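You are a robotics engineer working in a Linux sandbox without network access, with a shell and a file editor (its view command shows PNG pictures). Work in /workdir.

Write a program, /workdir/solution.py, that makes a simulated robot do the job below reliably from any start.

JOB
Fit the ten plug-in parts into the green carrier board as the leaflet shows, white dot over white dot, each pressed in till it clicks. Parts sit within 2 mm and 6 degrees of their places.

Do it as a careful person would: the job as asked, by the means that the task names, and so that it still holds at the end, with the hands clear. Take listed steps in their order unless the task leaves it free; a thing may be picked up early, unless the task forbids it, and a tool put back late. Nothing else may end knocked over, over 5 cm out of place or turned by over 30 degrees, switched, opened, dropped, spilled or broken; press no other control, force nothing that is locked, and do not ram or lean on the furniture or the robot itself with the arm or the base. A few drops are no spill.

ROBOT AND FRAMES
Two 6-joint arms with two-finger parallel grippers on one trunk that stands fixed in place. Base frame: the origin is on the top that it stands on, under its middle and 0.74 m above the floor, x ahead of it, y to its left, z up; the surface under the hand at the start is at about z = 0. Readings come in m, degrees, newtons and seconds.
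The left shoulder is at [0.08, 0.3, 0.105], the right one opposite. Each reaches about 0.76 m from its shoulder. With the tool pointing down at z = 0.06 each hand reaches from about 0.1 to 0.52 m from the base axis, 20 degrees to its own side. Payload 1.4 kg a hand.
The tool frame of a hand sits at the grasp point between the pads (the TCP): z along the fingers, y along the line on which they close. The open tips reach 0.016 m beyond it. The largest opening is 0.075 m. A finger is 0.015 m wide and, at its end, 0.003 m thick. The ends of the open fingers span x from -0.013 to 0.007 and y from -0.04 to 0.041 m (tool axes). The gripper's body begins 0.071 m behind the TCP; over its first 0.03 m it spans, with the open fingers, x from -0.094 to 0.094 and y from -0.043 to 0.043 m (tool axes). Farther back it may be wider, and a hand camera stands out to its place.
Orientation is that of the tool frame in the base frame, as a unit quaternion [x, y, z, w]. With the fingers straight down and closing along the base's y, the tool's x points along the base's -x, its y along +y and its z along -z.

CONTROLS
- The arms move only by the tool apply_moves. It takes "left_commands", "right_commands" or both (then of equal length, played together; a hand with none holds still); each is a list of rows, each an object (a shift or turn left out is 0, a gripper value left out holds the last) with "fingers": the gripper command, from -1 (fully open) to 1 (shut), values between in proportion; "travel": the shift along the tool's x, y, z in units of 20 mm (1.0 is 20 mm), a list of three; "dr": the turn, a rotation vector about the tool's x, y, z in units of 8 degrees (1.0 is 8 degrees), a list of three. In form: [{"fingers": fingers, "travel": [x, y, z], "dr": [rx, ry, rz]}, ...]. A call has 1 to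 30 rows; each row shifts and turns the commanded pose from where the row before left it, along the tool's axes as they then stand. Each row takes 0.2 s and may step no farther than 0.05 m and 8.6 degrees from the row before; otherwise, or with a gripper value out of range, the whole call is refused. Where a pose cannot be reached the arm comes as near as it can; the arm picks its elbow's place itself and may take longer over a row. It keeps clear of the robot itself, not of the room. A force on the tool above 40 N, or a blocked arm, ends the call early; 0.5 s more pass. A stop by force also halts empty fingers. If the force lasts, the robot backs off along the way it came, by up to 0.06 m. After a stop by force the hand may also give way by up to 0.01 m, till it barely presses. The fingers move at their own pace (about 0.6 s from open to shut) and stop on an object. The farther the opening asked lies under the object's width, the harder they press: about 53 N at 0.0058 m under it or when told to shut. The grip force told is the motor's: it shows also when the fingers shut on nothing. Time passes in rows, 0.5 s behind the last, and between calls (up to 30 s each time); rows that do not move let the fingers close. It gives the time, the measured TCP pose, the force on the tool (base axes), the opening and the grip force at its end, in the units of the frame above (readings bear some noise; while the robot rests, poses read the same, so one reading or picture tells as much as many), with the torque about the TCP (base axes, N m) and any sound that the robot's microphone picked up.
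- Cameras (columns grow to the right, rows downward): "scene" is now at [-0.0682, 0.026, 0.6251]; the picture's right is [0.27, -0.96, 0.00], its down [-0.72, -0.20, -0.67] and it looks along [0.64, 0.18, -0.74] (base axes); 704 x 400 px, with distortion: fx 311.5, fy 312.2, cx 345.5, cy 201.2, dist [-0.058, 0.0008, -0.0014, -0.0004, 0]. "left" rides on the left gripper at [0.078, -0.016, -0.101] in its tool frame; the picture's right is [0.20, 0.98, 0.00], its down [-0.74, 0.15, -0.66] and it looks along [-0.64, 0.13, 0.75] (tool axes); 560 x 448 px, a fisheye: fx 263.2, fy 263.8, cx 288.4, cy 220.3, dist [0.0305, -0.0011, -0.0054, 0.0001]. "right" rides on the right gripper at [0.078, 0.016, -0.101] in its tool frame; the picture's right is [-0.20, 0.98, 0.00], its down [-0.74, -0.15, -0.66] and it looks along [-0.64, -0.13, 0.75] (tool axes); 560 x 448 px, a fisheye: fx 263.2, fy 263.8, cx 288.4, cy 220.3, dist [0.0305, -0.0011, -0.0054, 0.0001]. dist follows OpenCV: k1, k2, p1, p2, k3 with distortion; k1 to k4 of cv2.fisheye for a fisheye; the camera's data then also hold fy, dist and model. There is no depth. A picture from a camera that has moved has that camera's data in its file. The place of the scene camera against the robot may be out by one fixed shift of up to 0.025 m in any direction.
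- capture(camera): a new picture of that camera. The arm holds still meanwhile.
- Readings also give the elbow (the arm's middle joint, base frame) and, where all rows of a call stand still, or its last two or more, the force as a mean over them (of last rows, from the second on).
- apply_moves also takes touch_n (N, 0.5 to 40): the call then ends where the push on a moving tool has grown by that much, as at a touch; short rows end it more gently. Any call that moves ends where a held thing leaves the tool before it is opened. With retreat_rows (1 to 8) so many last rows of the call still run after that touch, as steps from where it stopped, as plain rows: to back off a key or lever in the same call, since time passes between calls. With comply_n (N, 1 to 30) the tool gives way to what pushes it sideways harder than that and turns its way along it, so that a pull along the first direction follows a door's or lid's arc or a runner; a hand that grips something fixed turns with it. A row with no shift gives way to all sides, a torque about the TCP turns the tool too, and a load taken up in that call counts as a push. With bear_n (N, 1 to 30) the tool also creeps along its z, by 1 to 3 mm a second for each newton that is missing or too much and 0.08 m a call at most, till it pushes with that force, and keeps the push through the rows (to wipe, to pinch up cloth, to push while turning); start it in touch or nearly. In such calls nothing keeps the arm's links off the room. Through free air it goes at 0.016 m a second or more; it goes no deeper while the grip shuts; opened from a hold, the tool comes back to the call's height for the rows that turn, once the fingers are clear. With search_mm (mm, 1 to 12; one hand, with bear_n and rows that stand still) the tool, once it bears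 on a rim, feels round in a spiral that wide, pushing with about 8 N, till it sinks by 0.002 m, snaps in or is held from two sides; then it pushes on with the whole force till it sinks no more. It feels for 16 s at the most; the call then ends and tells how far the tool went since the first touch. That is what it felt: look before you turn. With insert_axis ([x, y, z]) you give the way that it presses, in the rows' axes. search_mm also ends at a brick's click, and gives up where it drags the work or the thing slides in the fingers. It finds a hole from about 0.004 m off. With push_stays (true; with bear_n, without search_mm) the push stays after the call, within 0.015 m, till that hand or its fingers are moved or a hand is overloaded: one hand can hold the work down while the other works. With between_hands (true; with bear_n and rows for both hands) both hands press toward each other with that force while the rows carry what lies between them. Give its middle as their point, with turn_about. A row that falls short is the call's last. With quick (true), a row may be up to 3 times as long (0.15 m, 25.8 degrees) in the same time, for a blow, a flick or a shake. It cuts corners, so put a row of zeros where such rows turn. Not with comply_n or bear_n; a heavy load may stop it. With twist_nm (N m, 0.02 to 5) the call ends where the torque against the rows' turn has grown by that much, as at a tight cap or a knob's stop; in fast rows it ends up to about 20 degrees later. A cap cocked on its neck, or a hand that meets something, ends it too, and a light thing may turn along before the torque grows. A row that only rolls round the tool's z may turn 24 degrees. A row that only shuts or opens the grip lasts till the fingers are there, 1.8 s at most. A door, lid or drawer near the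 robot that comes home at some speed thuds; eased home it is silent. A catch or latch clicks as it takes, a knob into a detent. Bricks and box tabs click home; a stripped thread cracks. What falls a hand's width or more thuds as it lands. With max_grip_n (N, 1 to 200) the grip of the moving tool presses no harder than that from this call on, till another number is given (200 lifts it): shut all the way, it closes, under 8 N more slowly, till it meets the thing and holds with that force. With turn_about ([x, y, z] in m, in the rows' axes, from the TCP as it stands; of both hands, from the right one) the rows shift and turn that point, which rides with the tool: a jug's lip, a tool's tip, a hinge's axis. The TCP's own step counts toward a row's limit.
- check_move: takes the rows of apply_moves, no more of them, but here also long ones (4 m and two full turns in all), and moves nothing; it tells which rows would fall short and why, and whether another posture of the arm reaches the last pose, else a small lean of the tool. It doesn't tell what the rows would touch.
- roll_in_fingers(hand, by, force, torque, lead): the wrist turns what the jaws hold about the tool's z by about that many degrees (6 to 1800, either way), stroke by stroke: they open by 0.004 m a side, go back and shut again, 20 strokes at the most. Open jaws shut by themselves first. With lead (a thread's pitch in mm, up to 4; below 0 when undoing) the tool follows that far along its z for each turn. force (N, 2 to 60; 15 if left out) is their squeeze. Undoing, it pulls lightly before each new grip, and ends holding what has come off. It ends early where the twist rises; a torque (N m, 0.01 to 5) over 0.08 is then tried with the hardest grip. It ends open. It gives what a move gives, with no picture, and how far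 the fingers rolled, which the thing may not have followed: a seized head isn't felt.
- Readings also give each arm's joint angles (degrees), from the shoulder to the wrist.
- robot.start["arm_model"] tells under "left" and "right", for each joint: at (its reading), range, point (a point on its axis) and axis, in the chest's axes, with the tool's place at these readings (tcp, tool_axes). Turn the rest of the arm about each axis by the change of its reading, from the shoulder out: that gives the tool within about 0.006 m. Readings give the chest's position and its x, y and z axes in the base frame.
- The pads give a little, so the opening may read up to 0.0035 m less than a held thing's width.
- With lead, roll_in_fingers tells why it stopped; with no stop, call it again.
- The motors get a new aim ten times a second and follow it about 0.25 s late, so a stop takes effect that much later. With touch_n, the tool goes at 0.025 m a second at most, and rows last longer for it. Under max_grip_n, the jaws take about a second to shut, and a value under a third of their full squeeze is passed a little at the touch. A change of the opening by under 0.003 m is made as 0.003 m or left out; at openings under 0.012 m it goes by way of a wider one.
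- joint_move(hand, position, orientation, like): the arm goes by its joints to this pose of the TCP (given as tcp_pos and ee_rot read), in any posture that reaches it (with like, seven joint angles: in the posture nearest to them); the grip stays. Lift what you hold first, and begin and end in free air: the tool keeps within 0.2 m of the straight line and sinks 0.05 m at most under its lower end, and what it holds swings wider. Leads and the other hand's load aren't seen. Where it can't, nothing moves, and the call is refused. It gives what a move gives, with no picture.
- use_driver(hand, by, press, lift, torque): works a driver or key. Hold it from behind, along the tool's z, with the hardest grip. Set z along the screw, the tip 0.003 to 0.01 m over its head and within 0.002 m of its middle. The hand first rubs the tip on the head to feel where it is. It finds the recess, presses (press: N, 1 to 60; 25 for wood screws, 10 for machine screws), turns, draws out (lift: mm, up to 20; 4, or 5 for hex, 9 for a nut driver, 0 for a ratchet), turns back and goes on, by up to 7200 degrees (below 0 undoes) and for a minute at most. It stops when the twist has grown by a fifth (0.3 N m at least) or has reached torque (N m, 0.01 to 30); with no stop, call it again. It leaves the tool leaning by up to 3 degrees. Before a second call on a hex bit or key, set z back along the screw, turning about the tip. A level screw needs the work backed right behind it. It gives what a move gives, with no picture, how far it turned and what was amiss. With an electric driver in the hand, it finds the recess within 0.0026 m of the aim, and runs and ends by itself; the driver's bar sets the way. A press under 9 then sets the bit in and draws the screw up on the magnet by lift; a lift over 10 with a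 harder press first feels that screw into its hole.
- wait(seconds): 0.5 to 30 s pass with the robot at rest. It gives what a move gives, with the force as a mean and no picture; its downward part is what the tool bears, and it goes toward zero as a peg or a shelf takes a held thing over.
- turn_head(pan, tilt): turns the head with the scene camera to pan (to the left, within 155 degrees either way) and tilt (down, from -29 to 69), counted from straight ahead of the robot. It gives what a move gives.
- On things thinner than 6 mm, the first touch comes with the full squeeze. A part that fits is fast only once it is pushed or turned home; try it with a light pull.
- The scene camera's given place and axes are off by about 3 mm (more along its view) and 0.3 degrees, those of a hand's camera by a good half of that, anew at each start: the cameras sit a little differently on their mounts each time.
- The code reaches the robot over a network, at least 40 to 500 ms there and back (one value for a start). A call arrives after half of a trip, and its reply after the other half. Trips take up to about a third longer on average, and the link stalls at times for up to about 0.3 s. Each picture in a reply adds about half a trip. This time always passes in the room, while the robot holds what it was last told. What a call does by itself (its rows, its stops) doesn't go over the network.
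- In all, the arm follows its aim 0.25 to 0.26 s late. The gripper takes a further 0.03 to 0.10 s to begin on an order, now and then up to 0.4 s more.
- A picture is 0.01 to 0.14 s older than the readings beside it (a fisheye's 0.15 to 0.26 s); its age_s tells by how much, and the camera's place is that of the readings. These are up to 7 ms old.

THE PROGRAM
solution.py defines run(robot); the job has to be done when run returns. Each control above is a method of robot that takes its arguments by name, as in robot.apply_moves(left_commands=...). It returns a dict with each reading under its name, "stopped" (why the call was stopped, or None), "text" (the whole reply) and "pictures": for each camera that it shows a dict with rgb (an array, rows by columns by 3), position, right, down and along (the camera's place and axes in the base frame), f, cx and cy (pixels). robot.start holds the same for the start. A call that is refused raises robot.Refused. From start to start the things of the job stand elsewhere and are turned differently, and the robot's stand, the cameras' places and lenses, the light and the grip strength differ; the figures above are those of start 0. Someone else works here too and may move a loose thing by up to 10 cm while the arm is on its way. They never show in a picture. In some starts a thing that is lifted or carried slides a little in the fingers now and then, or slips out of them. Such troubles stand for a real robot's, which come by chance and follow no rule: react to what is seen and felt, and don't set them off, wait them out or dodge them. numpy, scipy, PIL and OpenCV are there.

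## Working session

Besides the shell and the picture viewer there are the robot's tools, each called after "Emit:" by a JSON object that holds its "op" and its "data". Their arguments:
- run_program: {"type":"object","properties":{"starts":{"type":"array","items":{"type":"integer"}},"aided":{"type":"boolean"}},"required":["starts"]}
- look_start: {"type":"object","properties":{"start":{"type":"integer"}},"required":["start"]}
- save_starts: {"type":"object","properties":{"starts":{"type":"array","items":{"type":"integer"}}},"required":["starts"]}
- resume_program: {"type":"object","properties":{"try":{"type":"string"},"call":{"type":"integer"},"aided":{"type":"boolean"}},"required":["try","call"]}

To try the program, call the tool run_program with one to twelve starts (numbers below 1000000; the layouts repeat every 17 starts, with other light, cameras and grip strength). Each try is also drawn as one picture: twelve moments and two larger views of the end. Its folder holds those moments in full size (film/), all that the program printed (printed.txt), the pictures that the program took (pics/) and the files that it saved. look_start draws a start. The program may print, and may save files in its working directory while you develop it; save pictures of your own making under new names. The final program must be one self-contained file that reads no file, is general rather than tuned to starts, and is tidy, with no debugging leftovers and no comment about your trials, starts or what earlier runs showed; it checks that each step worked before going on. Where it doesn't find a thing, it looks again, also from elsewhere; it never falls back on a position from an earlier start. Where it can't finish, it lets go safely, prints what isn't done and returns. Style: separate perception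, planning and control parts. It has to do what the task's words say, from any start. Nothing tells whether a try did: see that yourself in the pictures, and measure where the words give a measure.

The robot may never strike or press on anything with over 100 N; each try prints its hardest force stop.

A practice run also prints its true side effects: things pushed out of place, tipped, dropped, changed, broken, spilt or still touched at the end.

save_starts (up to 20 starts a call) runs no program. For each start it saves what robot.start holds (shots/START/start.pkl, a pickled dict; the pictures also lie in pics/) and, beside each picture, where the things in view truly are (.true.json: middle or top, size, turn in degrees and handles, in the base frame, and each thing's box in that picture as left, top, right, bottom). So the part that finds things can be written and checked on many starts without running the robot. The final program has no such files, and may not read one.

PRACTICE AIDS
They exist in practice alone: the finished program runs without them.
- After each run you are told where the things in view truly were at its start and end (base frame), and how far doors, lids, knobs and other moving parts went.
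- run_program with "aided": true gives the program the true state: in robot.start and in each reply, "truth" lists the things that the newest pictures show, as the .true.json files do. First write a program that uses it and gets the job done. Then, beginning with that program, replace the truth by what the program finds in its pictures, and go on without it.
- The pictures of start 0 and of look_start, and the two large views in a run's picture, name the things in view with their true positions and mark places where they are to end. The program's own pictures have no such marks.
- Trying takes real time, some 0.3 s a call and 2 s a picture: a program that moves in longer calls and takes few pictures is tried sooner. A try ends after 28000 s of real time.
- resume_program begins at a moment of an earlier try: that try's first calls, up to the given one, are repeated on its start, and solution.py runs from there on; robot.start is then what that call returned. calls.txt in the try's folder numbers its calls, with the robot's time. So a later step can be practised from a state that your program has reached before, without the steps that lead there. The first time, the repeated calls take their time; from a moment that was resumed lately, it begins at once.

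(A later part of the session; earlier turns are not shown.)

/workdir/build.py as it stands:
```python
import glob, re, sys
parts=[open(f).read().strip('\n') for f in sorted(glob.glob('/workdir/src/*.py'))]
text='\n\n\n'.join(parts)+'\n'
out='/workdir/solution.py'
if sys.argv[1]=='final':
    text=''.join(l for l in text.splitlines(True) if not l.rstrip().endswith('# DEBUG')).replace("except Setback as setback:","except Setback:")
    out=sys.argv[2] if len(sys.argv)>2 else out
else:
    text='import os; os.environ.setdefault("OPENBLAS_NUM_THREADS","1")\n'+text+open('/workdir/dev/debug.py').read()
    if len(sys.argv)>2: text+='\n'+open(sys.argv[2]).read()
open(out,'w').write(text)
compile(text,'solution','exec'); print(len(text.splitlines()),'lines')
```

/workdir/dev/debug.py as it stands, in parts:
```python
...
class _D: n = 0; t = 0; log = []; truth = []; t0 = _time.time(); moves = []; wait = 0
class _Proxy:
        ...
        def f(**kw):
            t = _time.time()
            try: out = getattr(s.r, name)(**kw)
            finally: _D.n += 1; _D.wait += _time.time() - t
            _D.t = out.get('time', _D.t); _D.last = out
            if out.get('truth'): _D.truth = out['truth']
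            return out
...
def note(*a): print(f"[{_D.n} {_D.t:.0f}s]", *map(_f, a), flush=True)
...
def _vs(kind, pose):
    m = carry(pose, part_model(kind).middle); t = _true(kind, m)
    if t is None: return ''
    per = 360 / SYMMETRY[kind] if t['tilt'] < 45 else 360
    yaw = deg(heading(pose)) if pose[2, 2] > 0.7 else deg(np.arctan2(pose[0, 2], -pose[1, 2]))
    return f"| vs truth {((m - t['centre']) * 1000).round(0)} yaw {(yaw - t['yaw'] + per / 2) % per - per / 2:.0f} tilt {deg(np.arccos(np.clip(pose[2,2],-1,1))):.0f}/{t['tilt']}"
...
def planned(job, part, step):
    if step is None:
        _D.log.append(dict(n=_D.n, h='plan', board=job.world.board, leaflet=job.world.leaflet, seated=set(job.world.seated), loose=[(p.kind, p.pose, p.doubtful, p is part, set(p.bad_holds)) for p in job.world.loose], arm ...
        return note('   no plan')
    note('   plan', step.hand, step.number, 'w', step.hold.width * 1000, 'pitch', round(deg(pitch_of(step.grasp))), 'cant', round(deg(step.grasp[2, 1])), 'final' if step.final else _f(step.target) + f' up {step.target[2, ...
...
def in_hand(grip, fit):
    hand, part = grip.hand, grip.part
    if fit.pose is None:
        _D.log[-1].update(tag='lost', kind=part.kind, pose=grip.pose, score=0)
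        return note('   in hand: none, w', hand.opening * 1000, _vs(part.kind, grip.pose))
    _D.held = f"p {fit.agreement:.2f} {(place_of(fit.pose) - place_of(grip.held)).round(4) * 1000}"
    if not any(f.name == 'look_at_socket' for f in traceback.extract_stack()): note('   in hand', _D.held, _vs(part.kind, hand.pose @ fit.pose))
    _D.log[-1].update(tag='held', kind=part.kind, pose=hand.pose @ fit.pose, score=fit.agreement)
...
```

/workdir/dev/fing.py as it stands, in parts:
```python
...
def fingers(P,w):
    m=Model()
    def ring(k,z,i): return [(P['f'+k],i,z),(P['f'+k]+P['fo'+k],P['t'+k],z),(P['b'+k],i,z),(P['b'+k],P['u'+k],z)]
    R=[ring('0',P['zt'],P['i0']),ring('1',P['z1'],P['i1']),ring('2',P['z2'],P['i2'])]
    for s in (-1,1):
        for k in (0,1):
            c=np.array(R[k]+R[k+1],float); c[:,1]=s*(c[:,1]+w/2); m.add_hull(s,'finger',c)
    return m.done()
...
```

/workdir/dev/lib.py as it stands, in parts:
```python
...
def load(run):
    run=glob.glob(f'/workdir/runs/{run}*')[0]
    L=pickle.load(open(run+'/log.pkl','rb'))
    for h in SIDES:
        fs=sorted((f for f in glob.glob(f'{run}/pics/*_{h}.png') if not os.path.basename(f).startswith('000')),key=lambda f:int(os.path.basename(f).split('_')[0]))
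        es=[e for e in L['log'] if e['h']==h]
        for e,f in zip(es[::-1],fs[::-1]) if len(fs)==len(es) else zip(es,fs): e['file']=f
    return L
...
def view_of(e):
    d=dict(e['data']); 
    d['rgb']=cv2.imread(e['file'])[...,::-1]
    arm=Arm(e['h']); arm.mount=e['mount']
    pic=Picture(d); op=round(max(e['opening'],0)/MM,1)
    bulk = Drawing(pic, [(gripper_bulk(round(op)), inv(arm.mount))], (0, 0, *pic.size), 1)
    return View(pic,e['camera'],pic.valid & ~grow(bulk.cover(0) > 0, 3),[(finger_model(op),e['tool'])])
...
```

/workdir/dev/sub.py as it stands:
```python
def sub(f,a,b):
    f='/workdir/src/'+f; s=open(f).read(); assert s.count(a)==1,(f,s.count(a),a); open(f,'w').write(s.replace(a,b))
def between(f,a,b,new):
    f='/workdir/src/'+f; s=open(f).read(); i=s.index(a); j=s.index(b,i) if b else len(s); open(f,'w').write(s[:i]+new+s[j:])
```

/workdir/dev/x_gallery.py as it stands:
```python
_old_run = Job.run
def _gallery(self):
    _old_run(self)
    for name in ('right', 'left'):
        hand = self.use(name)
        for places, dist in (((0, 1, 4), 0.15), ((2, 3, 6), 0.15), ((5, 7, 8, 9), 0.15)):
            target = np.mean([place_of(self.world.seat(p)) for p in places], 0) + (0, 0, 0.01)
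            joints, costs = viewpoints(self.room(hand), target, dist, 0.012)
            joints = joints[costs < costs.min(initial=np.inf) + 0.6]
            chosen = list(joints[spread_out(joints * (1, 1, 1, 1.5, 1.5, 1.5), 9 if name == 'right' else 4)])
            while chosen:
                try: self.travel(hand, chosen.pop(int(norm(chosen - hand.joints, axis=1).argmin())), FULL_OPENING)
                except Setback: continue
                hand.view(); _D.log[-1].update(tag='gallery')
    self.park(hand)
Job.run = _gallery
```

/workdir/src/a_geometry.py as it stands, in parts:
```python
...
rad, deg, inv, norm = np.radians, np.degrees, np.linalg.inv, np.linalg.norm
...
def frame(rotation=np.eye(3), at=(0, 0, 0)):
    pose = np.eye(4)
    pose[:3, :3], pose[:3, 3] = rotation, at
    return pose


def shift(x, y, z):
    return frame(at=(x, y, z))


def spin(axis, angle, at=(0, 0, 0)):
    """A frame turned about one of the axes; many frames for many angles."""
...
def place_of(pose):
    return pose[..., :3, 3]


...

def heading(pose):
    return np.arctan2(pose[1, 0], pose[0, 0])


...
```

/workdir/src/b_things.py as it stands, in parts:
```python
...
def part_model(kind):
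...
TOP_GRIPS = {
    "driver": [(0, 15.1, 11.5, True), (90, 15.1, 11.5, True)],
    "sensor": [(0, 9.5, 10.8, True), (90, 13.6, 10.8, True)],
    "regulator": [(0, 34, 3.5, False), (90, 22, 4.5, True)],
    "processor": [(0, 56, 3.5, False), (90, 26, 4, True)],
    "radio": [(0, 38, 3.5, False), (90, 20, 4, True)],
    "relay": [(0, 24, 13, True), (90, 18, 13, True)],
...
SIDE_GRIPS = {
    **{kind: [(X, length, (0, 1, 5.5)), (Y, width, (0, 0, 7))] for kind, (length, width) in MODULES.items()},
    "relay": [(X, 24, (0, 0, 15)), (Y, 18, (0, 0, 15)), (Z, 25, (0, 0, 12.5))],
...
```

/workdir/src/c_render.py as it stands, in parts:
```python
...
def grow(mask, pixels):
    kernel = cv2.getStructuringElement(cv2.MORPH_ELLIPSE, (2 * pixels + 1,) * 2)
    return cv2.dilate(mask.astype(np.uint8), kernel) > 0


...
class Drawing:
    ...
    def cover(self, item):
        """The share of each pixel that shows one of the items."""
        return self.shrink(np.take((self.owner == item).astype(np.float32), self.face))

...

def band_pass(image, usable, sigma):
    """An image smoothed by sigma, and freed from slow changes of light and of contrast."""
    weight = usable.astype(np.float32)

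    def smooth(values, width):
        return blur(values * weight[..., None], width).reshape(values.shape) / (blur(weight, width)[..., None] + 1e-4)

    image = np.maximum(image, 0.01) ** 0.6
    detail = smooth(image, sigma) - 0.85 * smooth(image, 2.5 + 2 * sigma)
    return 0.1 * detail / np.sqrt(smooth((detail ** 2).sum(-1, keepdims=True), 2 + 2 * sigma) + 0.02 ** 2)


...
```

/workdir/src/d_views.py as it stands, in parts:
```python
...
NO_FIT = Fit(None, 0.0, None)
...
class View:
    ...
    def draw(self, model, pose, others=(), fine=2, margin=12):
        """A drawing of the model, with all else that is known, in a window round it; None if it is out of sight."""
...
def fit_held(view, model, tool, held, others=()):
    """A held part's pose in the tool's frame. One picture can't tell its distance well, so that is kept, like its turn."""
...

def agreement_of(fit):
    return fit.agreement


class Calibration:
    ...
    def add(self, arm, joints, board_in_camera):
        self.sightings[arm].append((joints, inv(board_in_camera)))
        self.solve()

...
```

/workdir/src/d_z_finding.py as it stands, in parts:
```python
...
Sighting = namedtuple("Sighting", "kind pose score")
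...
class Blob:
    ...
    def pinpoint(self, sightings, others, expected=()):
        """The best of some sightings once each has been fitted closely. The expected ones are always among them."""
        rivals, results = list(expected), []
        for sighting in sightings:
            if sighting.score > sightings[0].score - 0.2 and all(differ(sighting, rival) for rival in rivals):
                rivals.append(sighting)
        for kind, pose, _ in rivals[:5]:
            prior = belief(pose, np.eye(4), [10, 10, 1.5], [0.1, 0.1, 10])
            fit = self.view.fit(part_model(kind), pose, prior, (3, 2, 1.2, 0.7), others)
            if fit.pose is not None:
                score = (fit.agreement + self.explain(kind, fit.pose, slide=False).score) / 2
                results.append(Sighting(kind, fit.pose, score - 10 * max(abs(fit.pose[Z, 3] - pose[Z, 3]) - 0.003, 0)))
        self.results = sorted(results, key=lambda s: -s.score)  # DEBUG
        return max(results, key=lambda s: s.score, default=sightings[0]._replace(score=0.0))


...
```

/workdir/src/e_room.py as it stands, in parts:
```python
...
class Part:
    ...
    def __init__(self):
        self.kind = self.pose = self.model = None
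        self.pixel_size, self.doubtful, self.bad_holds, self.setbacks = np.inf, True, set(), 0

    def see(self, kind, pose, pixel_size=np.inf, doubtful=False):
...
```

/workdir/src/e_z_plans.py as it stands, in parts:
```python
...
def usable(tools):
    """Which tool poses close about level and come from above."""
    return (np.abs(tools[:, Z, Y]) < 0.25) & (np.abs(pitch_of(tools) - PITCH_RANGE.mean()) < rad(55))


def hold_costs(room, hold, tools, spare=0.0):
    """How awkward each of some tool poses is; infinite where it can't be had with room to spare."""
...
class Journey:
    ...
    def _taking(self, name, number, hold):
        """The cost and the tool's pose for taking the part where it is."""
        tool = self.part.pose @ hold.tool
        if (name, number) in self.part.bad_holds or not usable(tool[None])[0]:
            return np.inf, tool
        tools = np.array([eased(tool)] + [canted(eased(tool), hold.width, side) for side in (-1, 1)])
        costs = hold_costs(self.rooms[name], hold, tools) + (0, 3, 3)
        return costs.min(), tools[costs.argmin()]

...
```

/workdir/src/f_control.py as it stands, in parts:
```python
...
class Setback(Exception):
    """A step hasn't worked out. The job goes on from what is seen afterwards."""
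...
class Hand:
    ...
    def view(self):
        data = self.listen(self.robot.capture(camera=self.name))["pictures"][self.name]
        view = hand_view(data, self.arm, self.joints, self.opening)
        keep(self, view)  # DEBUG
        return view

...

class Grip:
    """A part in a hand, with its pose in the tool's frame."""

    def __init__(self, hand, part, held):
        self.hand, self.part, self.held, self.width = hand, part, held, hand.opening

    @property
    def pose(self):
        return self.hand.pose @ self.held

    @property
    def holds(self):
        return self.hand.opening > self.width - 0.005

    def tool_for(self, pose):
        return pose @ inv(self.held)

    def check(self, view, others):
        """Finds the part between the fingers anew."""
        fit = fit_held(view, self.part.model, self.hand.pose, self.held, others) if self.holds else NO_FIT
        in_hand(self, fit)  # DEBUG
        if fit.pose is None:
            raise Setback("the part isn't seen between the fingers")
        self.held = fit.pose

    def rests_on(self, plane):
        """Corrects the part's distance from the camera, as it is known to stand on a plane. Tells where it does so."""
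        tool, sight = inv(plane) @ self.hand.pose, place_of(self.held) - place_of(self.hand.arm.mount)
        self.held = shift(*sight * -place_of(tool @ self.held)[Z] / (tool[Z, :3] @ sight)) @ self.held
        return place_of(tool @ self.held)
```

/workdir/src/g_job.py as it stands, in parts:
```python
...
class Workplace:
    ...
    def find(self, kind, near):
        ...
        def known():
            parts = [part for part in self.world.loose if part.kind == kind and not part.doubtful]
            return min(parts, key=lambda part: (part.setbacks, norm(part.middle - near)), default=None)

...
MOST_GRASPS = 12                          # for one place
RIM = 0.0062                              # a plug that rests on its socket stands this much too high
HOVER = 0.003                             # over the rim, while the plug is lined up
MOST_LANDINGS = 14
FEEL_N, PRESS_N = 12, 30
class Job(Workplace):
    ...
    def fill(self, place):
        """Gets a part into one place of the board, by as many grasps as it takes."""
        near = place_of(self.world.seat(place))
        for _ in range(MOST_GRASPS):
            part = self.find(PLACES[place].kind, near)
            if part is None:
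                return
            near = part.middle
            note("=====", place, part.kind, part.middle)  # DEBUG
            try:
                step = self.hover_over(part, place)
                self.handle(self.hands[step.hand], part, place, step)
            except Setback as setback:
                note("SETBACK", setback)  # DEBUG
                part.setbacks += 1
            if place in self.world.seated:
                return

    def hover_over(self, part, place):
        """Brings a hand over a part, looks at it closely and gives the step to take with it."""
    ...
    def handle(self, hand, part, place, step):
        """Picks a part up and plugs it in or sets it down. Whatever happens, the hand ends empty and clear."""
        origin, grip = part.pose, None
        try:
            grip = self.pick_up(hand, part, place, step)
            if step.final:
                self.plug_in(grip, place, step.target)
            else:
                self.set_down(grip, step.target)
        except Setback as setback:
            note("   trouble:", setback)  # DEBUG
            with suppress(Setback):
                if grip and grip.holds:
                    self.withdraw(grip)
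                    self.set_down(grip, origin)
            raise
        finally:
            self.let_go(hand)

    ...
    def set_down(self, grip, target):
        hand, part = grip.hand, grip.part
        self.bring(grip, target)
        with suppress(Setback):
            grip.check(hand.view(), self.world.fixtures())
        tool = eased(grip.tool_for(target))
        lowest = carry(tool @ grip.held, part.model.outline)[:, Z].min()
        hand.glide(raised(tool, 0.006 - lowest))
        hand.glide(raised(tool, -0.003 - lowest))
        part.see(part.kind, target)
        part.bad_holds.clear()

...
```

```bash
cd /workdir/dev && python - <<'EOF'
from sub import *
sub('c_render.py','''def band_pass(image, usable, sigma):''','''def band_pass(image, usable, sigma, flatten=0.85):''')
sub('c_render.py','''- 0.85 * smooth(image, 2.5 + 2 * sigma)''','''- flatten * smooth(image, 2.5 + 2 * sigma)''')
sub('d_views.py','''def agreement_of(fit):''','''class Imprint:
    """How a held part looks between the fingers. It tells whether the part has slid since."""

    REACH = 8

    def __init__(self, view, model, pose):
        drawing = view.draw(model, pose, margin=self.REACH + 1)
        self.pixels, self.mask = drawing.pixels, ~grow(drawing.cover(0) < 0.5, 2) & view.usable[drawing.pixels]
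        self.pattern = self._pattern(view)[self.REACH:-self.REACH, self.REACH:-self.REACH]

    def _pattern(self, view):
        return band_pass(view.picture.rgb[self.pixels], self.mask, 0.8, flatten=1) * self.mask[..., None]

    def matches(self, view):
        _, likeness, _, at = cv2.minMaxLoc(cv2.matchTemplate(self._pattern(view), self.pattern, cv2.TM_CCOEFF_NORMED))
        self.last = round(likeness, 2), at[0] - self.REACH, at[1] - self.REACH  # DEBUG
        return likeness > 0.55 and norm(np.subtract(at, self.REACH)) < 1.5


def agreement_of(fit):''')
EOF
cat > h3.py <<'EOF'
from lib import *
L=load(sys.argv[1]); lo,hi=int(sys.argv[2]),int(sys.argv[3]); ref=None
for e in L['log']:
    if 'file' not in e or not lo<=e['n']<=hi: continue
    if e['tag'] not in('held','socket','lost'): ref=None; continue
    v=view_of(e)
    if ref is None: ref=Imprint(v,part_model(e['kind']),e['pose']); print('\n',e['n'],e['kind'],end=' ')
    else:
        ref.matches(v); a=ref.last; out=[]
        for k in (3,-4,12):
            v2=view_of(e); v2.picture.rgb=np.roll(v2.picture.rgb,k,0); out.append(ref.matches(v2))
        print(a,'BAD'*any(out),end=' | ')
EOF
python h3.py 021 60 560; python h3.py 021 670 1100 | cut -c1-900
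```

```text
 68 driver (0.88, 0, 0)  | 
 88 driver (0.91, 0, 0)  | (0.85, 0, 0)  | (0.9, 0, 0)  | (0.83, 0, 0)  | (0.7, 0, 1)  | 
 123 driver (0.94, 0, 0)  | (0.92, 0, 0)  | (0.93, 0, 0)  | (0.92, 0, 0)  | (0.86, 0, 0)  | 
 161 driver (0.85, 0, 0)  | (0.82, 0, 0)  | (0.79, 0, 1)  | 
 270 processor (0.78, 0, 0)  | (0.77, 0, 0)  | (0.76, 0, 0)  | 
 310 sensor (0.92, 0, 0)  | (0.88, 0, 0)  | (0.84, 0, 0)  | 
 346 radio (0.77, 0, 0)  | (0.71, 0, 0)  | (0.71, 0, 0)  | 
 372 buzzer (0.7, 0, 0)  | (0.57, 0, 0)  | (0.53, 0, 0)  | 
 401 relay (0.86, 0, 0)  | 
 418 relay (0.92, 0, 0)  | (0.77, 0, 0)  | (0.7, 0, 0)  | 
 445 fuse (0.83, 0, 0)  | 
 461 fuse (0.4, 0, -1)  | 
 480 fuse (0.9, 0, 0)  | (0.85, 0, 0)  | (0.85, 0, 0)  | (0.88, 0, 0)  | (0.85, 0, 0)  | (0.83, 0, 0)  | (0.87, 0, 0)  | (0.79, 0, 0)  | (0.67, 0, 0)  | (0.82, 0, 0)  | (0.79, 0, 0)  | (0.8, 0, 0)  | (0.84, 0, 0)  | (0.68, 0, 0)  | (0.66, 0, 0)  | (0.83, 0, 0)  | (0.79, 0, 0)  | (0.79, 0, 0)  | 
 676 fuse (0.83, 0, 0)  | (0.77, 0, 0)  | (0.76, 0, 0)  | (0.81, 0, 0)  | (0.73, 0, 0)  | (0.75, 0, 0)  | (0.81, 0, 0)  | (0.75, 0, 0)  | (0.74, 0, 0)  | (0.81, 0, 0)  | (0.77, 0, 0)  | (0.75, 0, 0)  | (0.8, 0, 0)  | (0.75, 0, 0)  | (0.73, 0, 0)  | (0.8, 0, 0)  | (0.72, 0, 0)  | (0.72, 0, 0)  | (0.76, 0, 0)  | (0.71, 0, 1)  | (0.72, 0, 1)  | (0.76, 0, 0)  | (0.71, 0, 1)  | (0.71, 0, 1)  | (0.75, 0, 0)  | (0.71, 0, 1)  | (0.71, 0, 1)  | (0.73, 0, 1)  | (0.68, 0, 1)  | (0.7, 0, 1)  | (0.74, 0, 1)  | (0.69, 0, 1)  | (0.69, 0, 1)  | (0.72, 0, 1)  | (0.67, 0, 1)  | (0.67, 0, 1)  | (0.73, 0, 1)  | (0.67, 0, 1)  | (0.69, 0, 1)  | (0.72, 0, 1)  | (0.65, 0, 1)  | (0.65, 0, 1)  | (0.85, 0, 0)  | 
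 881 fuse (0.79, 0, 0)  | (0.73, 0, 0)  | (0.71, 0, 0)  | (0.78, 0, 0)  | (0.74, 0, 0)  | (0.73, 0, 0)  | (0.78, 0, 0)  | (0.71, 0, 0)  | (0.72, 0, 0)  | (0.78, 0, 0)  | (0.71, 0, 0)  | (0.71, 0, 0)  | (0.77, 0, 0)  | (0.72, 0, 0)  | (0.74, 0, 1)  | (0.75, 0, 0)  | (0.73, 0, 0)  | (0.72, 0, 0)  | (0.76, 0, 0)  | (0.72, 0, 0)  | (0.73, 0, 0)  | (0.76, 0, 0)  | (0.73, 0, 0)  | (0.74, 0, 0)  | (0.74, 0, 0)  | (0.72, 0, 0)  | (0.73, 0, 0)  | (0.76, 0, 0)  | (0.63, 0, 1)  | (0.63, 0, 1)  | (0.72, 0, 0)  | (0.59, 0, 1)  | (0.59, 0, 1)  | (0.76, 0, 0)  | (0.71, 0, 0)  | (0.62, 0, 1)  | (0.75, 0, 0)  | (0.62, 0, 1)  | (0.62, 0, 1)  | (0.73, 0, 0)  | (0.71, 0, 0)  | (0.71, 0, 1)  | (0.9, 0, 0)  | 
 1072 fuse (0.85, 0, 0)  | (0.76, 0, 0)  | (0.76, 0, 0)  | (0.82, 0, 0)  | (0.76, 0, 0)  | (0.75, 0, 0)  | 
```

```bash
cd /workdir/dev && python - <<'EOF'
from sub import *
sub('d_views.py','likeness > 0.55','likeness > 0.5')
between('f_control.py','class Grip:',None,'''class Grip:
    """A part in a hand, with its pose in the tool's frame."""

    def __init__(self, hand, part, held):
        self.hand, self.part, self.held, self.width, self.imprint = hand, part, held, hand.opening, None

    @property
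    def pose(self):
        return self.hand.pose @ self.held

    @property
    def holds(self):
        return self.hand.opening > self.width - 0.005

    def tool_for(self, pose):
        return pose @ inv(self.held)

    def _slide(self, plane):
        """Moves the part along the camera's line of sight, till it meets a plane that is given in the tool's frame."""
        self.held = along_sight(self.held, place_of(self.hand.arm.mount), plane)

    def check(self, view, others):
        """Makes sure that the part is between the fingers, and finds it anew unless it plainly hasn't moved."""
        if self.holds and self.imprint and self.imprint.matches(view):
            in_hand(self, None)  # DEBUG
            return
        fit = fit_held(view, self.part.model, self.hand.pose, self.held, others) if self.holds else NO_FIT
        in_hand(self, fit)  # DEBUG
        if fit.pose is None:
            raise Setback("the part isn't seen between the fingers")
        before, self.held = place_of(self.held), fit.pose
        if self.imprint:   # what slides does so along the fingers
            self._slide(spin(Y, np.pi / 2, before))
        self.imprint = Imprint(view, self.part.model, self.pose)

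    def rests_on(self, plane):
        """Corrects the part's distance from the camera, as it is known to stand on a plane. Tells where it does so."""
        self._slide(inv(self.hand.pose) @ plane)
        return place_of(inv(plane) @ self.pose)
''')
sub('a_geometry.py','''def heading(pose):''','''def along_sight(pose, eye, plane):
    """A pose moved along the line from an eye, till its origin lies in a frame's x-y plane."""
    sight = place_of(pose) - eye
    return shift(*sight * -place_of(inv(plane) @ pose)[Z] / (plane[:3, Z] @ sight)) @ pose


def heading(pose):''')
sub('d_z_finding.py','''                results.append(Sighting(kind, fit.pose, score - 10 * max(abs(fit.pose[Z, 3] - pose[Z, 3]) - 0.003, 0)))
''','''                score -= 10 * max(abs(fit.pose[Z, 3] - pose[Z, 3]) - 0.004, 0)
                results.append(Sighting(kind, along_sight(fit.pose, place_of(self.view.camera), shift(*place_of(pose))), score))
''')
sub('b_things.py','''    "driver": [(0, 15.1, 11.5, True), (90, 15.1, 11.5, True)],
    "sensor": [(0, 9.5, 10.8, True), (90, 13.6, 10.8, True)],
    "regulator": [(0, 34, 3.5, False), (90, 22, 4.5, True)],
    "processor": [(0, 56, 3.5, False), (90, 26, 4, True)],
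    "radio": [(0, 38, 3.5, False), (90, 20, 4, True)],''','''    "driver": [(0, 15.2, 13, True), (90, 15, 13, True)],
    "sensor": [(0, 9.8, 12.2, True), (90, 13.7, 12.2, True)],
    "regulator": [(0, 34, 4, False), (90, 22, 4.5, True)],
    "processor": [(0, 56, 4, False), (90, 26, 4.5, True)],
    "radio": [(0, 38, 4, False), (90, 20, 4.5, True)],''')
sub('b_things.py','(0, 1, 5.5)), (Y, width, (0, 0, 7))','(0, 1, 6.5)), (Y, width, (0, 0, 8))')
sub('g_job.py','RIM = 0.0062 ','RIM = 0.0059 ')
sub('g_job.py','MOST_LANDINGS = 14','MOST_LANDINGS = 7                         # for one grasp')
sub('g_job.py','(part.setbacks, norm(part.middle - near))','(part.setbacks // 3, norm(part.middle - near))')
sub('g_job.py','''            near = part.middle
            note("=====", place, part.kind, part.middle)  # DEBUG''','''            note("=====", place, part.kind, part.middle)  # DEBUG''')
sub('g_job.py','''            if place in self.world.seated:
                return
''','''            if place in self.world.seated:
                return
            near = part.middle
''')
sub('g_job.py','''                    self.set_down(grip, origin)
            raise
''','''                    self.set_down(grip, origin)
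            part.awkward_holds.add((step.hand, step.number))
            raise
''')
sub('e_room.py','''        self.pixel_size, self.doubtful, self.bad_holds, self.setbacks = np.inf, True, set(), 0
''','''        self.pixel_size, self.doubtful, self.setbacks = np.inf, True, 0
        self.bad_holds, self.awkward_holds = set(), set()    # those that can't be had, and those that have failed
''')
sub('e_z_plans.py','''        costs = hold_costs(self.rooms[name], hold, tools) + (0, 3, 3)
''','''        costs = hold_costs(self.rooms[name], hold, tools) + (0, 3, 3) + 1.5 * ((name, number) in self.part.awkward_holds)
''')
s=open('debug.py').read()
s=s.replace('''    hand, part = grip.hand, grip.part
    if fit.pose is None:''','''    hand, part = grip.hand, grip.part
    if fit is None:
        _D.held = f"same {grip.imprint.last}"
        if not any(f.name == 'look_at_socket' for f in traceback.extract_stack()): note('   in hand', _D.held, _vs(part.kind, grip.pose))
        return _D.log[-1].update(tag='held', kind=part.kind, pose=grip.pose, score=grip.imprint.last[0])
    if grip.imprint: note('   MOVED?', getattr(grip.imprint, 'last', None), getattr(fit_held, 'all', None))
    if fit.pose is None:''')
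s=s.replace("h.arm.tool_error, h.arm.mount)","h.arm.tool_error, h.arm.mount, h.arm.base_error)")
open('debug.py','w').write(s)
EOF
cat plan_test.py; cat t12.py
```

```text
from truth import *
arms={h:Arm(h) for h in SIDES}
park={h:a.posture(rad(-80),0.22,0.15) for h,a in arms.items()}
for st in eval(sys.argv[1]):
    w=true_world(st); line=[]; t0=time.time(); print('start',st,'board',place_of(w.board),round(deg(heading(w.board))),len(w.loose),'parts')
    now=dict(park)
    for place in [0,1,2,3,4,5,6,9,7,8]:
        kind=PLACES[place].kind; c=[p for p in w.loose if p.kind==kind]
        if not c: line.append(kind+':missing'); continue
        part=c[0]; txt=kind[:4]+':'
        for n in range(6):
            rooms={h:Room(a,w.blocks(part,place),arm_rods(arms[o],park[o])) for (h,a),o in zip(arms.items(),list(arms)[::-1])}
            j=Journey(w,part,place,rooms); s=j.next_step()
            if s is None: txt+=f'NONE at {part.middle} plug {j.plugging.min():.1f}'; break
            a=arms[s.hand]; t=s.grasp; txt+='C' if abs(t[2,1])>0.05 else ''; t2=eased(s.target@s.hold.tool)
            txt+=f'{s.hand[0]}{deg(pitch_of(t)):.0f}>{deg(pitch_of(t2)):.0f}'.replace('-0>','0>').replace('>-0','>0').replace('0>0','')+(f'({j.cost:.1f})' if n==0 else '')+' '
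            q1=a.joints_for(raised(t,APPROACH)); q2=a.joints_for(raised(t2,APPROACH))
            o='left' if s.hand=='right' else 'right'
            if now[o] is not park[o]:
                if route(Room(arms[o],w.blocks(),arm_rods(a,park[s.hand])),now[o],park[o],0.04) is None: txt+='NOPARK '
                now[o]=park[o]
            if route(Room(a,w.blocks(),arm_rods(arms[o],park[o])),now[s.hand],q1,s.hold.width+FINGER_ROOM) is None: txt+='NOROUTE1 '
            if route(Room(a,w.blocks(part),arm_rods(arms[o],park[o])),q1,q2,s.hold.width,carry(inv(s.hold.tool),part.model.outline)) is None: txt+='NOROUTE2 '
            now[s.hand]=q2
            if s.final: w.loose.remove(part); w.seated[place]=inv(w.seat(place))@s.target; break
            part.pose=s.target
        line.append(txt)
    print('   ',' | '.join(line),round(time.time()-t0,1),flush=True)
from truth import *
ims=[]; KINDS=list(SYMMETRY)
for st in eval(sys.argv[1]):
    s=pickle.load(open(f'../shots/{st}/start.pkl','rb')); pic=Picture(s['pictures']['scene']); v=View(pic,pic.given,pic.valid)
    rods=ROBOT_RODS+sum((arm_rods(Arm(h),np.delete(rad(s[h+'_joint angles']),2)) for h in SIDES),[])
    v=View(pic,pic.given,~outline_mask(v,ROBOT_BLOCKS[:0],rods[3:]))
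    t=time.time(); b=find_board(v); t1=time.time(); lf=find_leaflet([v]); t2=time.time()
    th=things_of(st); tl=true_leaflet([t for t in th if t['name']=='leaflet'][0])
    if b.pose is None: print(st,'NO BOARD'); continue
    w=World(b.pose,lf); hidden=outline_mask(v,w.blocks()[:2]+w.blocks()[-1:]*(lf is not None)+ROBOT_BLOCKS,ROBOT_RODS) if lf is not None else None
    blobs=find_blobs(v,grow(hidden,1)); out=[]; d=[]
    P=[(NAMES[t['name']],true_pose(t),np.array(t['centre'])) for t in th if t['name'] in NAMES]
    im=u8(v.contrast*0.5); im[hidden|~v.usable]//=2
    for bl in blobs:
        r=bl.recognise(KINDS); k,M,c=min(P,key=lambda p:norm(p[2]-bl.middle)); e=carry(r[0].pose,part_model(r[0].kind).middle)-c
        alt=next((x for x in r if x.kind!=r[0].kind),r[0])
        if norm(e)>0.04: out.append(f'FALSE {r[0].kind} {r[0].score:.2f} {bl.middle[:2]} w{bl.whole:d}'); continue
        d.append(e); dy=deg(np.arccos(np.clip(r[0].pose[:3,0]@M[:3,0],-1,1)))
        out.append(f"{k[:4]}{'' if k==r[0].kind else '!='+r[0].kind} {r[0].score:.2f}/{alt.score:.2f} {dy:.0f}"+('' if bl.whole else ' part'))
        cv2.circle(im,tuple(int(x) for x in v.pixels(bl.middle)),12,(255,0,255),1)
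    print(st,'board',place_of(b.pose),round(deg(heading(b.pose)),1),round(b.agreement,2),'leaflet',((place_of(lf)-place_of(tl))*1000).round(),round(deg(heading(lf)-heading(tl)),1),'shift',(np.median(d,0)*1000).round(),len(d),'t',round(t1-t,1),round(t2-t1,1),round(time.time()-t2,1))
    print('     ',' | '.join(out),flush=True); ims.append(label(im,st))
sheet(ims[:8],2,'../pics/f.png')
```

```bash
cd /workdir/dev && sed -i 's/w.seated\[place\]=inv(w.seat(place))@s.target/w.seated.add(place)/' plan_test.py && (python plan_test.py "range(0,8)" > pa.log 2>&1 & python plan_test.py "range(8,17)" > pb.log 2>&1; wait); cat pa.log pb.log; cd .. && python build.py dev dev/x_gallery.py
```

```text
start 0 board [0.309 0.198 0.018] -90 10 parts
    driv:l(0.5)  | driv:l(0.4)  | driv:l(0.5)  | regu:Cl(7.3)  | proc:l(1.8)  | sens:l(0.8)  | radi:l(2.4)  | buzz:l(2.1)  | rela:l-36>48(9.3) l  | fuse:l(9.6) l-36>48 l  3.7
start 1 board [0.285 0.001 0.018] -90 10 parts
    driv:l(0.5)  | driv:l(3.5)  | driv:r(0.4)  | regu:r-18>-18(6.7) r  | proc:r(4.9) l  | sens:r(0.7)  | radi:r(4.7)  | buzz:r(0.8)  | rela:r-36>48(6.1) r  | fuse:l18>18(10.2) l-36>48 l  4.3
start 2 board [0.304 0.277 0.018] -90 10 parts
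    driv:l(0.4)  | driv:l(2.3)  | driv:l(0.5)  | regu:l(2.1)  | proc:l(2.2)  | sens:l(0.5)  | radi:l(1.8)  | buzz:l(0.7)  | rela:l-36>48(6.3) l  | fuse:l48>-36(8.0) l  2.3
start 3 board [0.307 0.114 0.018] -90 9 parts
    driv:l(0.4)  | driv:l(0.8)  | driv:r(3.3) l  | regu:l(1.8)  | proc:l(3.4)  | sens:l(2.6)  | radi:l(1.8)  | buzz:l(0.6)  | rela:l(8.6) r-36>48 l  | fuse:missing 2.7
start 4 board [0.33  0.102 0.018] -90 10 parts
    driv:l(1.3)  | driv:l(1.3)  | driv:r(3.2) l  | regu:r(4.8) l  | proc:l(2.2)  | sens:l(0.5)  | radi:r(3.9)  | buzz:r(0.7)  | rela:l(12.0) l48>-36 l  | fuse:l(10.6) l48>-36 l  5.2
start 5 board [0.319 0.11  0.018] -90 10 parts
    driv:Cl(4.0)  | driv:Cl(3.9)  | driv:r(3.2) l  | regu:l18>18(6.0) l  | proc:l(2.0)  | sens:l(0.5)  | radi:l18>18(6.1) l  | buzz:r(0.7)  | rela:r-36>48(6.7) l  | fuse:r48>-36(7.8) l  4.3
start 6 board [ 0.332 -0.019  0.018] -90 10 parts
    driv:r(4.0) l  | driv:l(1.3)  | driv:r(0.7)  | regu:l(7.5) r  | proc:l(2.1)  | sens:l(1.1)  | radi:r(3.2)  | buzz:r(0.8)  | rela:r-36>48(6.5) l  | fuse:l(8.8) l-36>48 l  4.0
start 7 board [ 0.299 -0.007  0.018] -90 10 parts
    driv:l(0.4)  | driv:l(2.6)  | driv:r(0.4)  | regu:l(4.3) r  | proc:r(2.5)  | sens:l(0.7)  | radi:r(2.2)  | buzz:r(0.6)  | rela:r(8.6) r-36>48 r  | fuse:l(9.2) l48>-36 l  4.2
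start 8 board [0.309 0.299 0.018] -90 10 parts
    driv:l(0.4)  | driv:l(0.6)  | driv:l(0.4)  | regu:l(2.9)  | proc:l(1.8)  | sens:l(0.5)  | radi:l(3.7)  | buzz:l(0.6)  | rela:r-36>48(6.0) l  | fuse:l48>-36(6.7) l  2.7
start 9 board [0.306 0.078 0.018] -90 10 parts
    driv:l(0.8)  | driv:l(0.4)  | driv:r(3.1) l  | regu:l(5.8) l  | proc:l(1.8)  | sens:l(0.5)  | radi:l(3.0)  | buzz:r(0.6)  | rela:r48>-36(6.2) l  | fuse:l(8.9) l-36>48 l  3.9
start 10 board [0.328 0.006 0.018] -90 10 parts
    driv:l(0.4)  | driv:l(0.8)  | driv:r(1.6)  | regu:l(4.5) r  | proc:r(4.6) l  | sens:r18>18(5.1) r  | radi:r(1.8)  | buzz:r(1.5)  | rela:r48>-36(6.7) r  | fuse:r48>-36(7.5) r  3.6
start 11 board [0.26  0.105 0.018] -90 9 parts
    driv:l(2.8)  | driv:r(3.1) l  | driver:missing | regu:l-18>-18(9.5) l  | proc:l(3.3)  | sens:l(0.5)  | radi:l(2.8)  | buzz:r(0.6)  | rela:l(8.5) l48>-36 l  | fuse:l-36>48(7.6) l  4.0
start 12 board [ 0.301 -0.053  0.018] -90 10 parts
    driv:r(1.2)  | driv:r(4.6) r  | driv:r(0.4)  | regu:l(4.7) r  | proc:r(4.3) r  | sens:r(1.1)  | radi:r(4.6) r  | buzz:r(0.6)  | rela:r-18>-18(11.1) r-36>48 r  | fuse:l48>-36(7.1) l  4.7
start 13 board [0.32  0.157 0.018] -90 10 parts
    driv:l(0.4)  | driv:l(0.4)  | driv:l(1.3)  | regu:l(1.9)  | proc:l(5.7) l  | sens:l(2.0)  | radi:r(5.7) l  | buzz:r(1.6)  | rela:NONE at [0.308 0.272 0.009] plug 0.4 | fuse:l(9.5) l-36>48 l  3.9
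start 14 board [0.3   0.09  0.018] -90 10 parts
    driv:l(2.9)  | driv:l(0.4)  | driv:r(3.2) l  | regu:l(5.2) l  | proc:r(4.6) l  | sens:l(1.0)  | radi:r(2.6)  | buzz:r(0.6)  | rela:l48>-36(7.1) l  | fuse:l-36>48(6.2) l  3.6
start 15 board [ 0.317 -0.024  0.018] -90 10 parts
    driv:l(0.4)  | driv:l(1.5)  | driv:r(0.4)  | regu:l(4.9) r  | proc:r38>38(10.1) l  | sens:Cl(5.0)  | radi:r(1.8)  | buzz:r(0.6)  | rela:r48>-36(6.8) r  | fuse:l-36>48(6.3) l  3.6
start 16 board [0.317 0.074 0.018] -90 10 parts
    driv:l(0.4)  | driv:Cl(4.2)  | driv:r(3.0) l  | regu:l(2.3)  | proc:r(4.5) l  | sens:l(0.9)  | radi:r(2.2)  | buzz:r(0.7)  | rela:l(8.6) r-36>48 l  | fuse:r18>18(11.6) r-36>48 l  5.1
2194 lines
```

Emit:
{"op": "run_program", "data": {"starts": [6], "aided": true}}

```text
start 6: the program ran to its end; ended at 1555 s after 851 calls; force stops 0; side effects: none; picture: runs/022_start6/film.png
truly, at the start (base frame, m): motor driver module middle [0.129, -0.169, 0.011], turned -113.0 degrees; motor driver module middle [0.385, 0.164, 0.011], turned -126.0 degrees; motor driver module middle [0.198, -0.15, 0.011], turned -30.0 degrees; regulator module middle [0.125, 0.209, 0.01], turned 67.0 degrees; processor module middle [0.171, -0.015, 0.007], turned -165.0 degrees; motion sensor module middle [0.264, 0.21, 0.009], turned 171.0 degrees; radio module middle [0.477, -0.104, 0.01], turned 108.0 degrees; power relay middle [0.236, -0.28, 0.009], turned 17.0 degrees; fuse cartridge middle [0.143, 0.124, 0.005], turned 72.0 degrees; round buzzer middle [0.221, -0.22, 0.009], turned 50.0 degrees; leaflet middle [0.617, -0.009, 0.133], turned -90.0 degrees
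truly, at the end (base frame, m): motor driver module middle [0.361, -0.03, 0.028], turned -90.0 degrees; motor driver module middle [0.361, 0.062, 0.028], turned -90.0 degrees; motor driver module middle [0.361, 0.016, 0.028], turned -90.0 degrees; regulator module middle [0.361, -0.079, 0.028], turned -90.0 degrees; processor module middle [0.315, 0.048, 0.025], turned -90.0 degrees; motion sensor module middle [0.315, -0.018, 0.027], turned -90.0 degrees; radio module middle [0.315, -0.074, 0.028], turned -90.0 degrees; power relay middle [0.271, 0.048, 0.03], turned 90.0 degrees; fuse cartridge middle [0.271, -0.01, 0.028], turned 90.0 degrees; round buzzer middle [0.271, -0.068, 0.026], turned 82.0 degrees
('fus', 0.794, -21)] | vs truth [-0. -1.  0.] yaw 0 tilt 90/90
[702 1183s]    plan left 12 w 22.00 pitch 0 cant 0 [134.1 118.    5. ] y120.0 up [0. 1. 0.]
[706 1189s]    grasped w 21.00 off [ 0.6  0.4 -1.   0.  -0.1 -0.1]
[708 1190s]    in hand p 0.65 [0.2 0.2 0.1] | vs truth [-1.  0. -1.] yaw 0 tilt 90/90
[710 1195s]    in hand same (0.85, 0, 0) | vs truth [-0. -0. -1.] yaw 0 tilt 90/90
[715 1201s] ===== 8 fuse [142.8 123.    5. ]
[715 1201s]    plan left 18 w 22.00 pitch -36 cant 0 [200.  40.   0.] y60.0 up [0. 0. 1.]
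[718 1207s]    seen exactly fuse 0.72 [133.3 116.9   5. ] y119.6 whole [('fus', 0.725, 120), ('fus', 0.657, -59), ('fus', 0.651, -153), ('fus', 0.64, 34), ('fus', 0.6, -52)] | vs truth [-1. -0. -0.] yaw -0 tilt 90/90
[718 1207s]    plan left 18 w 22.00 pitch -35 cant 0 [200.  40.   0.] y60.0 up [0. 0. 1.]
[722 1214s]    grasped w 21.00 off [-1.  -1.5 -0.3  0.2  2.7  0.5]
[724 1215s]    in hand p 0.85 [0.6 0.4 0.3] | vs truth [-1.  1. -1.] yaw -0 tilt 90/90
[727 1227s]    MOVED? (0.44, 0, 0) [(-0.3, 0.79, 6409), (-0.8, 0.67, 6500), (-0.3, 0.79, 6408), (-0.2, 0.64, 6409)]
[727 1227s]    in hand p 0.64 [ 0.1 -0.   0.1] | vs truth [ 4. -1. -1.] yaw -0 tilt 6/7
[732 1234s] ===== 8 fuse [200.   40.   10.1]
[732 1234s]    plan left 7 w 10.00 pitch 0 cant 0 final
[736 1242s]    seen exactly fuse 0.80 [197.  41.   0.] y59.1 whole [('fus', 0.804, 59)] | vs truth [1. 1. 0.] yaw -1 tilt 0/0
[736 1242s]    plan left 7 w 10.00 pitch 0 cant 0 final
[740 1248s]    grasped w 9.00 off [ 1.1 -0.1 -0.5  0.  -0.1  0. ]
[742 1249s]    in hand p 0.61 [0.2 0.3 0.1] | vs truth [0. 1. 1.] yaw 0 tilt 0/2
[745 1256s]    call left 0 {'sync': 1} [270.5 -12.5  65.8] F [-1.7, 2.7, -0.7] w 9.00 
[746 1256s]    socket b 0.83 [-1.2  0.6 -0.6] same (0.77, 0, 0) OFF [-2.1, 1.4, 20.8, -0.1, 0.0, -0.3]
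[750 1262s]    LANDED aimed [0. 0.] by readings [ 1.3  0.5  1.4  0.8 -1.2  0.1] F [-4.0, 7.1, 0.5] 3 [1.0, -0.1, -2] [-0.0, 0.3, -1]
[751 1264s]    call left 5 {'bear_n': 12} [272.1 -10.4  45.3] F [1.0, -3.2, 12.2] w 9.00 
[752 1264s]    socket b 0.82 [-0.5  0.7 -1.9] same (0.77, 0, 0) OFF [1.2, 0.2, 1.8, 0.6, -1.2, 0.1]
[753 1268s]    call left 12 {'bear_n': 30} [270.9  -8.7  40.7] F [-0.9, -1.9, 27.6] w 9.00 heard: snap
[754 1269s]    call left 0 {'sync': 1} [270.8 -10.5  45.3] F [2.3, -4.3, 2.4] w 9.00 
[755 1269s]    socket b 0.82 [ 0.  -0.2 -0.7] same (0.72, 0, 1) OFF [1.2, -0.0, 0.6, -0.6, -0.5, 0.0]
All ten parts are fitted.
real 510 waiting 443 cpu 69 calls 851 sim 1555.2
```

```bash
cd /workdir && cat > dev/brief.sh <<'EOF'
#!/bin/bash
# compact view of a run's log
grep -v "sync': 1\|   mount\|calibrate [0-9]" /workdir/runs/$1*/printed.txt | sed -E "s/ +/ /g; s/ F \[[^]]*\]//; s/call (left|right) [0-9]+ //; s/\[\('[a-z]{3}'.*\)\] //" | cut -c1-${W:-170}
EOF
chmod +x dev/brief.sh; dev/brief.sh 022 | grep "=====\|SETBACK\|trouble\|miss\|snap\|MOVED\|plan\|width" | cut -c1-120
```

```text
[20 61s] ===== 0 driver [384.2 164.3 10.4]
[20 61s] plan left 6 w 15.00 pitch 0 cant 0 final
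[39 133s] plan left 6 w 15.00 pitch 0 cant 0 final
[60 160s] miss [-2.5 0.3 0. ]
[70 174s] miss [1.2 1.6 0. ]
[81 189s] miss [-1.1 -0.9 0. ]
[99 211s] miss [-1.5 0.7 0. ]
[112 228s] miss [-1.1 0.9 0. ]
[127 247s] miss [-0.6 -0.2 0. ]
[139 264s] miss [-1.2 0.4 0. ]
[139 264s] trouble: the part doesn't go in
[148 277s] SETBACK the part doesn't go in
[148 277s] ===== 0 driver [386.1 166.1 10.4]
[148 277s] plan left 1 w 15.20 pitch 0 cant 0 final
[151 283s] plan left 1 w 15.20 pitch 0 cant 0 final
[168 308s] {'bear_n': 30} [357.4 62. 40.9] w 14.10 heard: snap
[173 313s] ===== 1 driver [ 197.7 -150.5 10.4]
[173 313s] plan right 1 w 15.20 pitch 0 cant 0 final
[179 333s] plan right 1 w 15.20 pitch 0 cant 0 final
[204 370s] {'bear_n': 30} [361.8 15.5 43.5] w 14.10 heard: snap
[209 375s] ===== 2 driver [ 128.7 -169.1 10.4]
[209 375s] plan right 1 w 15.20 pitch 0 cant 0 final
[213 384s] plan right 1 w 15.20 pitch 0 cant 0 final
[235 416s] miss [ 0.8 -2.7 0. ]
[243 425s] {'bear_n': 12} [361.8 -29.5 45.3] w 14.10 heard: snap
[248 430s] ===== 3 regulator [125.2 209.7 10. ]
[248 430s] plan left 0 w 34.00 pitch 0 cant 0 [160. -80. 0.] y-60.0 up [0. 0. 1.]
[251 441s] plan left 2 w 34.00 pitch -18 cant 0 [160. -80. 0.] y-60.0 up [0. 0. 1.]
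[255 452s] plan left 2 w 34.00 pitch -18 cant 0 [160. -80. 0.] y-60.0 up [0. 0. 1.]
[269 475s] ===== 3 regulator [160. -80. 10.]
[269 475s] plan right 7 w 22.00 pitch 0 cant 0 final
[275 500s] plan right 7 w 22.00 pitch 0 cant 0 final
[295 529s] miss [-1.7 0.9 0. ]
[306 543s] miss [-0.4 0.3 0. ]
[316 557s] miss [-0.2 -0.3 0. ]
[332 577s] miss [ 0.1 -0.3 0. ]
[345 594s] miss [0.1 0.6 0. ]
[363 616s] miss [ 0. -0.2 0. ]
[378 635s] MOVED? (0.84, 0, 2) [(-0.1, 0.47, 6604), (-0.7, 0.45, 6699), (2.6, 0.31, 6767), (-4.2, 0.4, 7777)]
[379 637s] miss [-0.4 0.7 0. ]
[379 637s] trouble: the part doesn't go in
[388 650s] SETBACK the part doesn't go in
[388 650s] ===== 3 regulator [161.1 -80.3 9.9]
[388 650s] plan right 7 w 22.00 pitch 0 cant 0 final
[391 652s] plan right 7 w 22.00 pitch 0 cant 0 final
[410 680s] {'bear_n': 30} [360.4 -80.1 33.1] w 21.00 heard: snap
[415 685s] ===== 4 processor [170. -15.5 7. ]
[415 685s] plan left 6 w 26.00 pitch 0 cant 0 final
[421 708s] plan left 6 w 26.00 pitch 0 cant 0 final
[444 741s] miss [1.7 0.3 0. ]
[462 763s] miss [-0.3 0.7 0. ]
[474 779s] miss [ 2.4 -0.9 0. ]
[492 801s] miss [-0.7 0.2 0. ]
[505 819s] miss [-0.8 -0.2 0. ]
[516 834s] miss [ 1.6 -0.4 0. ]
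[526 848s] miss [ 0.7 -1.1 0. ]
[526 848s] trouble: the part doesn't go in
[535 861s] SETBACK the part doesn't go in
[535 861s] ===== 4 processor [170.9 -15.5 7. ]
[535 861s] plan right 7 w 26.00 pitch 0 cant 0 final
[541 885s] plan right 7 w 26.00 pitch 0 cant 0 final
[564 919s] {'bear_n': 30} [315.5 46.4 34.3] w 25.00 heard: snap
[569 924s] ===== 5 sensor [262.9 209.9 9. ]
[569 924s] plan left 1 w 9.80 pitch 0 cant 0 final
[575 946s] plan left 1 w 9.80 pitch 0 cant 0 final
[592 975s] {'bear_n': 30} [312.8 -17.9 41.6] w 9.00 heard: snap
[597 980s] ===== 6 radio [ 474.6 -104.1 9.5]
[597 980s] plan right 7 w 20.00 pitch 0 cant 0 final
[603 1002s] plan right 7 w 20.00 pitch 0 cant 0 final
[621 1037s] {'bear_n': 30} [314.5 -76.4 36.2] w 18.90 heard: snap
[626 1042s] ===== 9 buzzer [ 219.3 -218.5 8.5]
[626 1042s] plan right 1 w 17.50 pitch 0 cant 0 final
[629 1047s] plan right 1 w 17.50 pitch 0 cant 0 final
[649 1076s] {'bear_n': 30} [270.4 -69.8 40.9] w 16.30 heard: snap
[654 1080s] ===== 7 relay [ 235. -278.6 9. ]
[654 1080s] plan right 18 w 24.00 pitch -36 cant 0 [ 320. -320. 0.] y30.0 up [0. 0. 1.]
[658 1092s] plan right 18 w 24.00 pitch -36 cant 0 [ 320. -320. 0.] y30.0 up [0. 0. 1.]
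[672 1118s] ===== 7 relay [ 320. -320. 12.5]
[672 1118s] plan right 0 w 24.00 pitch 0 cant 0 final
[676 1129s] plan right 0 w 24.00 pitch 0 cant 0 final
[691 1155s] {'bear_n': 30} [270.5 46.6 43.7] w 23.00 heard: snap
[696 1160s] ===== 8 fuse [143.6 122.5 5. ]
[696 1160s] plan left 12 w 22.00 pitch 0 cant 0 [134.9 117.4 5. ] y120.0 up [0. 1. 0.]
[702 1183s] plan left 12 w 22.00 pitch 0 cant 0 [134.1 118. 5. ] y120.0 up [0. 1. 0.]
[715 1201s] ===== 8 fuse [142.8 123. 5. ]
[715 1201s] plan left 18 w 22.00 pitch -36 cant 0 [200. 40. 0.] y60.0 up [0. 0. 1.]
[718 1207s] plan left 18 w 22.00 pitch -35 cant 0 [200. 40. 0.] y60.0 up [0. 0. 1.]
[727 1227s] MOVED? (0.44, 0, 0) [(-0.3, 0.79, 6409), (-0.8, 0.67, 6500), (-0.3, 0.79, 6408), (-0.2, 0.64, 6409)]
[732 1234s] ===== 8 fuse [200. 40. 10.1]
[732 1234s] plan left 7 w 10.00 pitch 0 cant 0 final
[736 1242s] plan left 7 w 10.00 pitch 0 cant 0 final
[753 1268s] {'bear_n': 30} [270.9 -8.7 40.7] w 9.00 heard: snap
```

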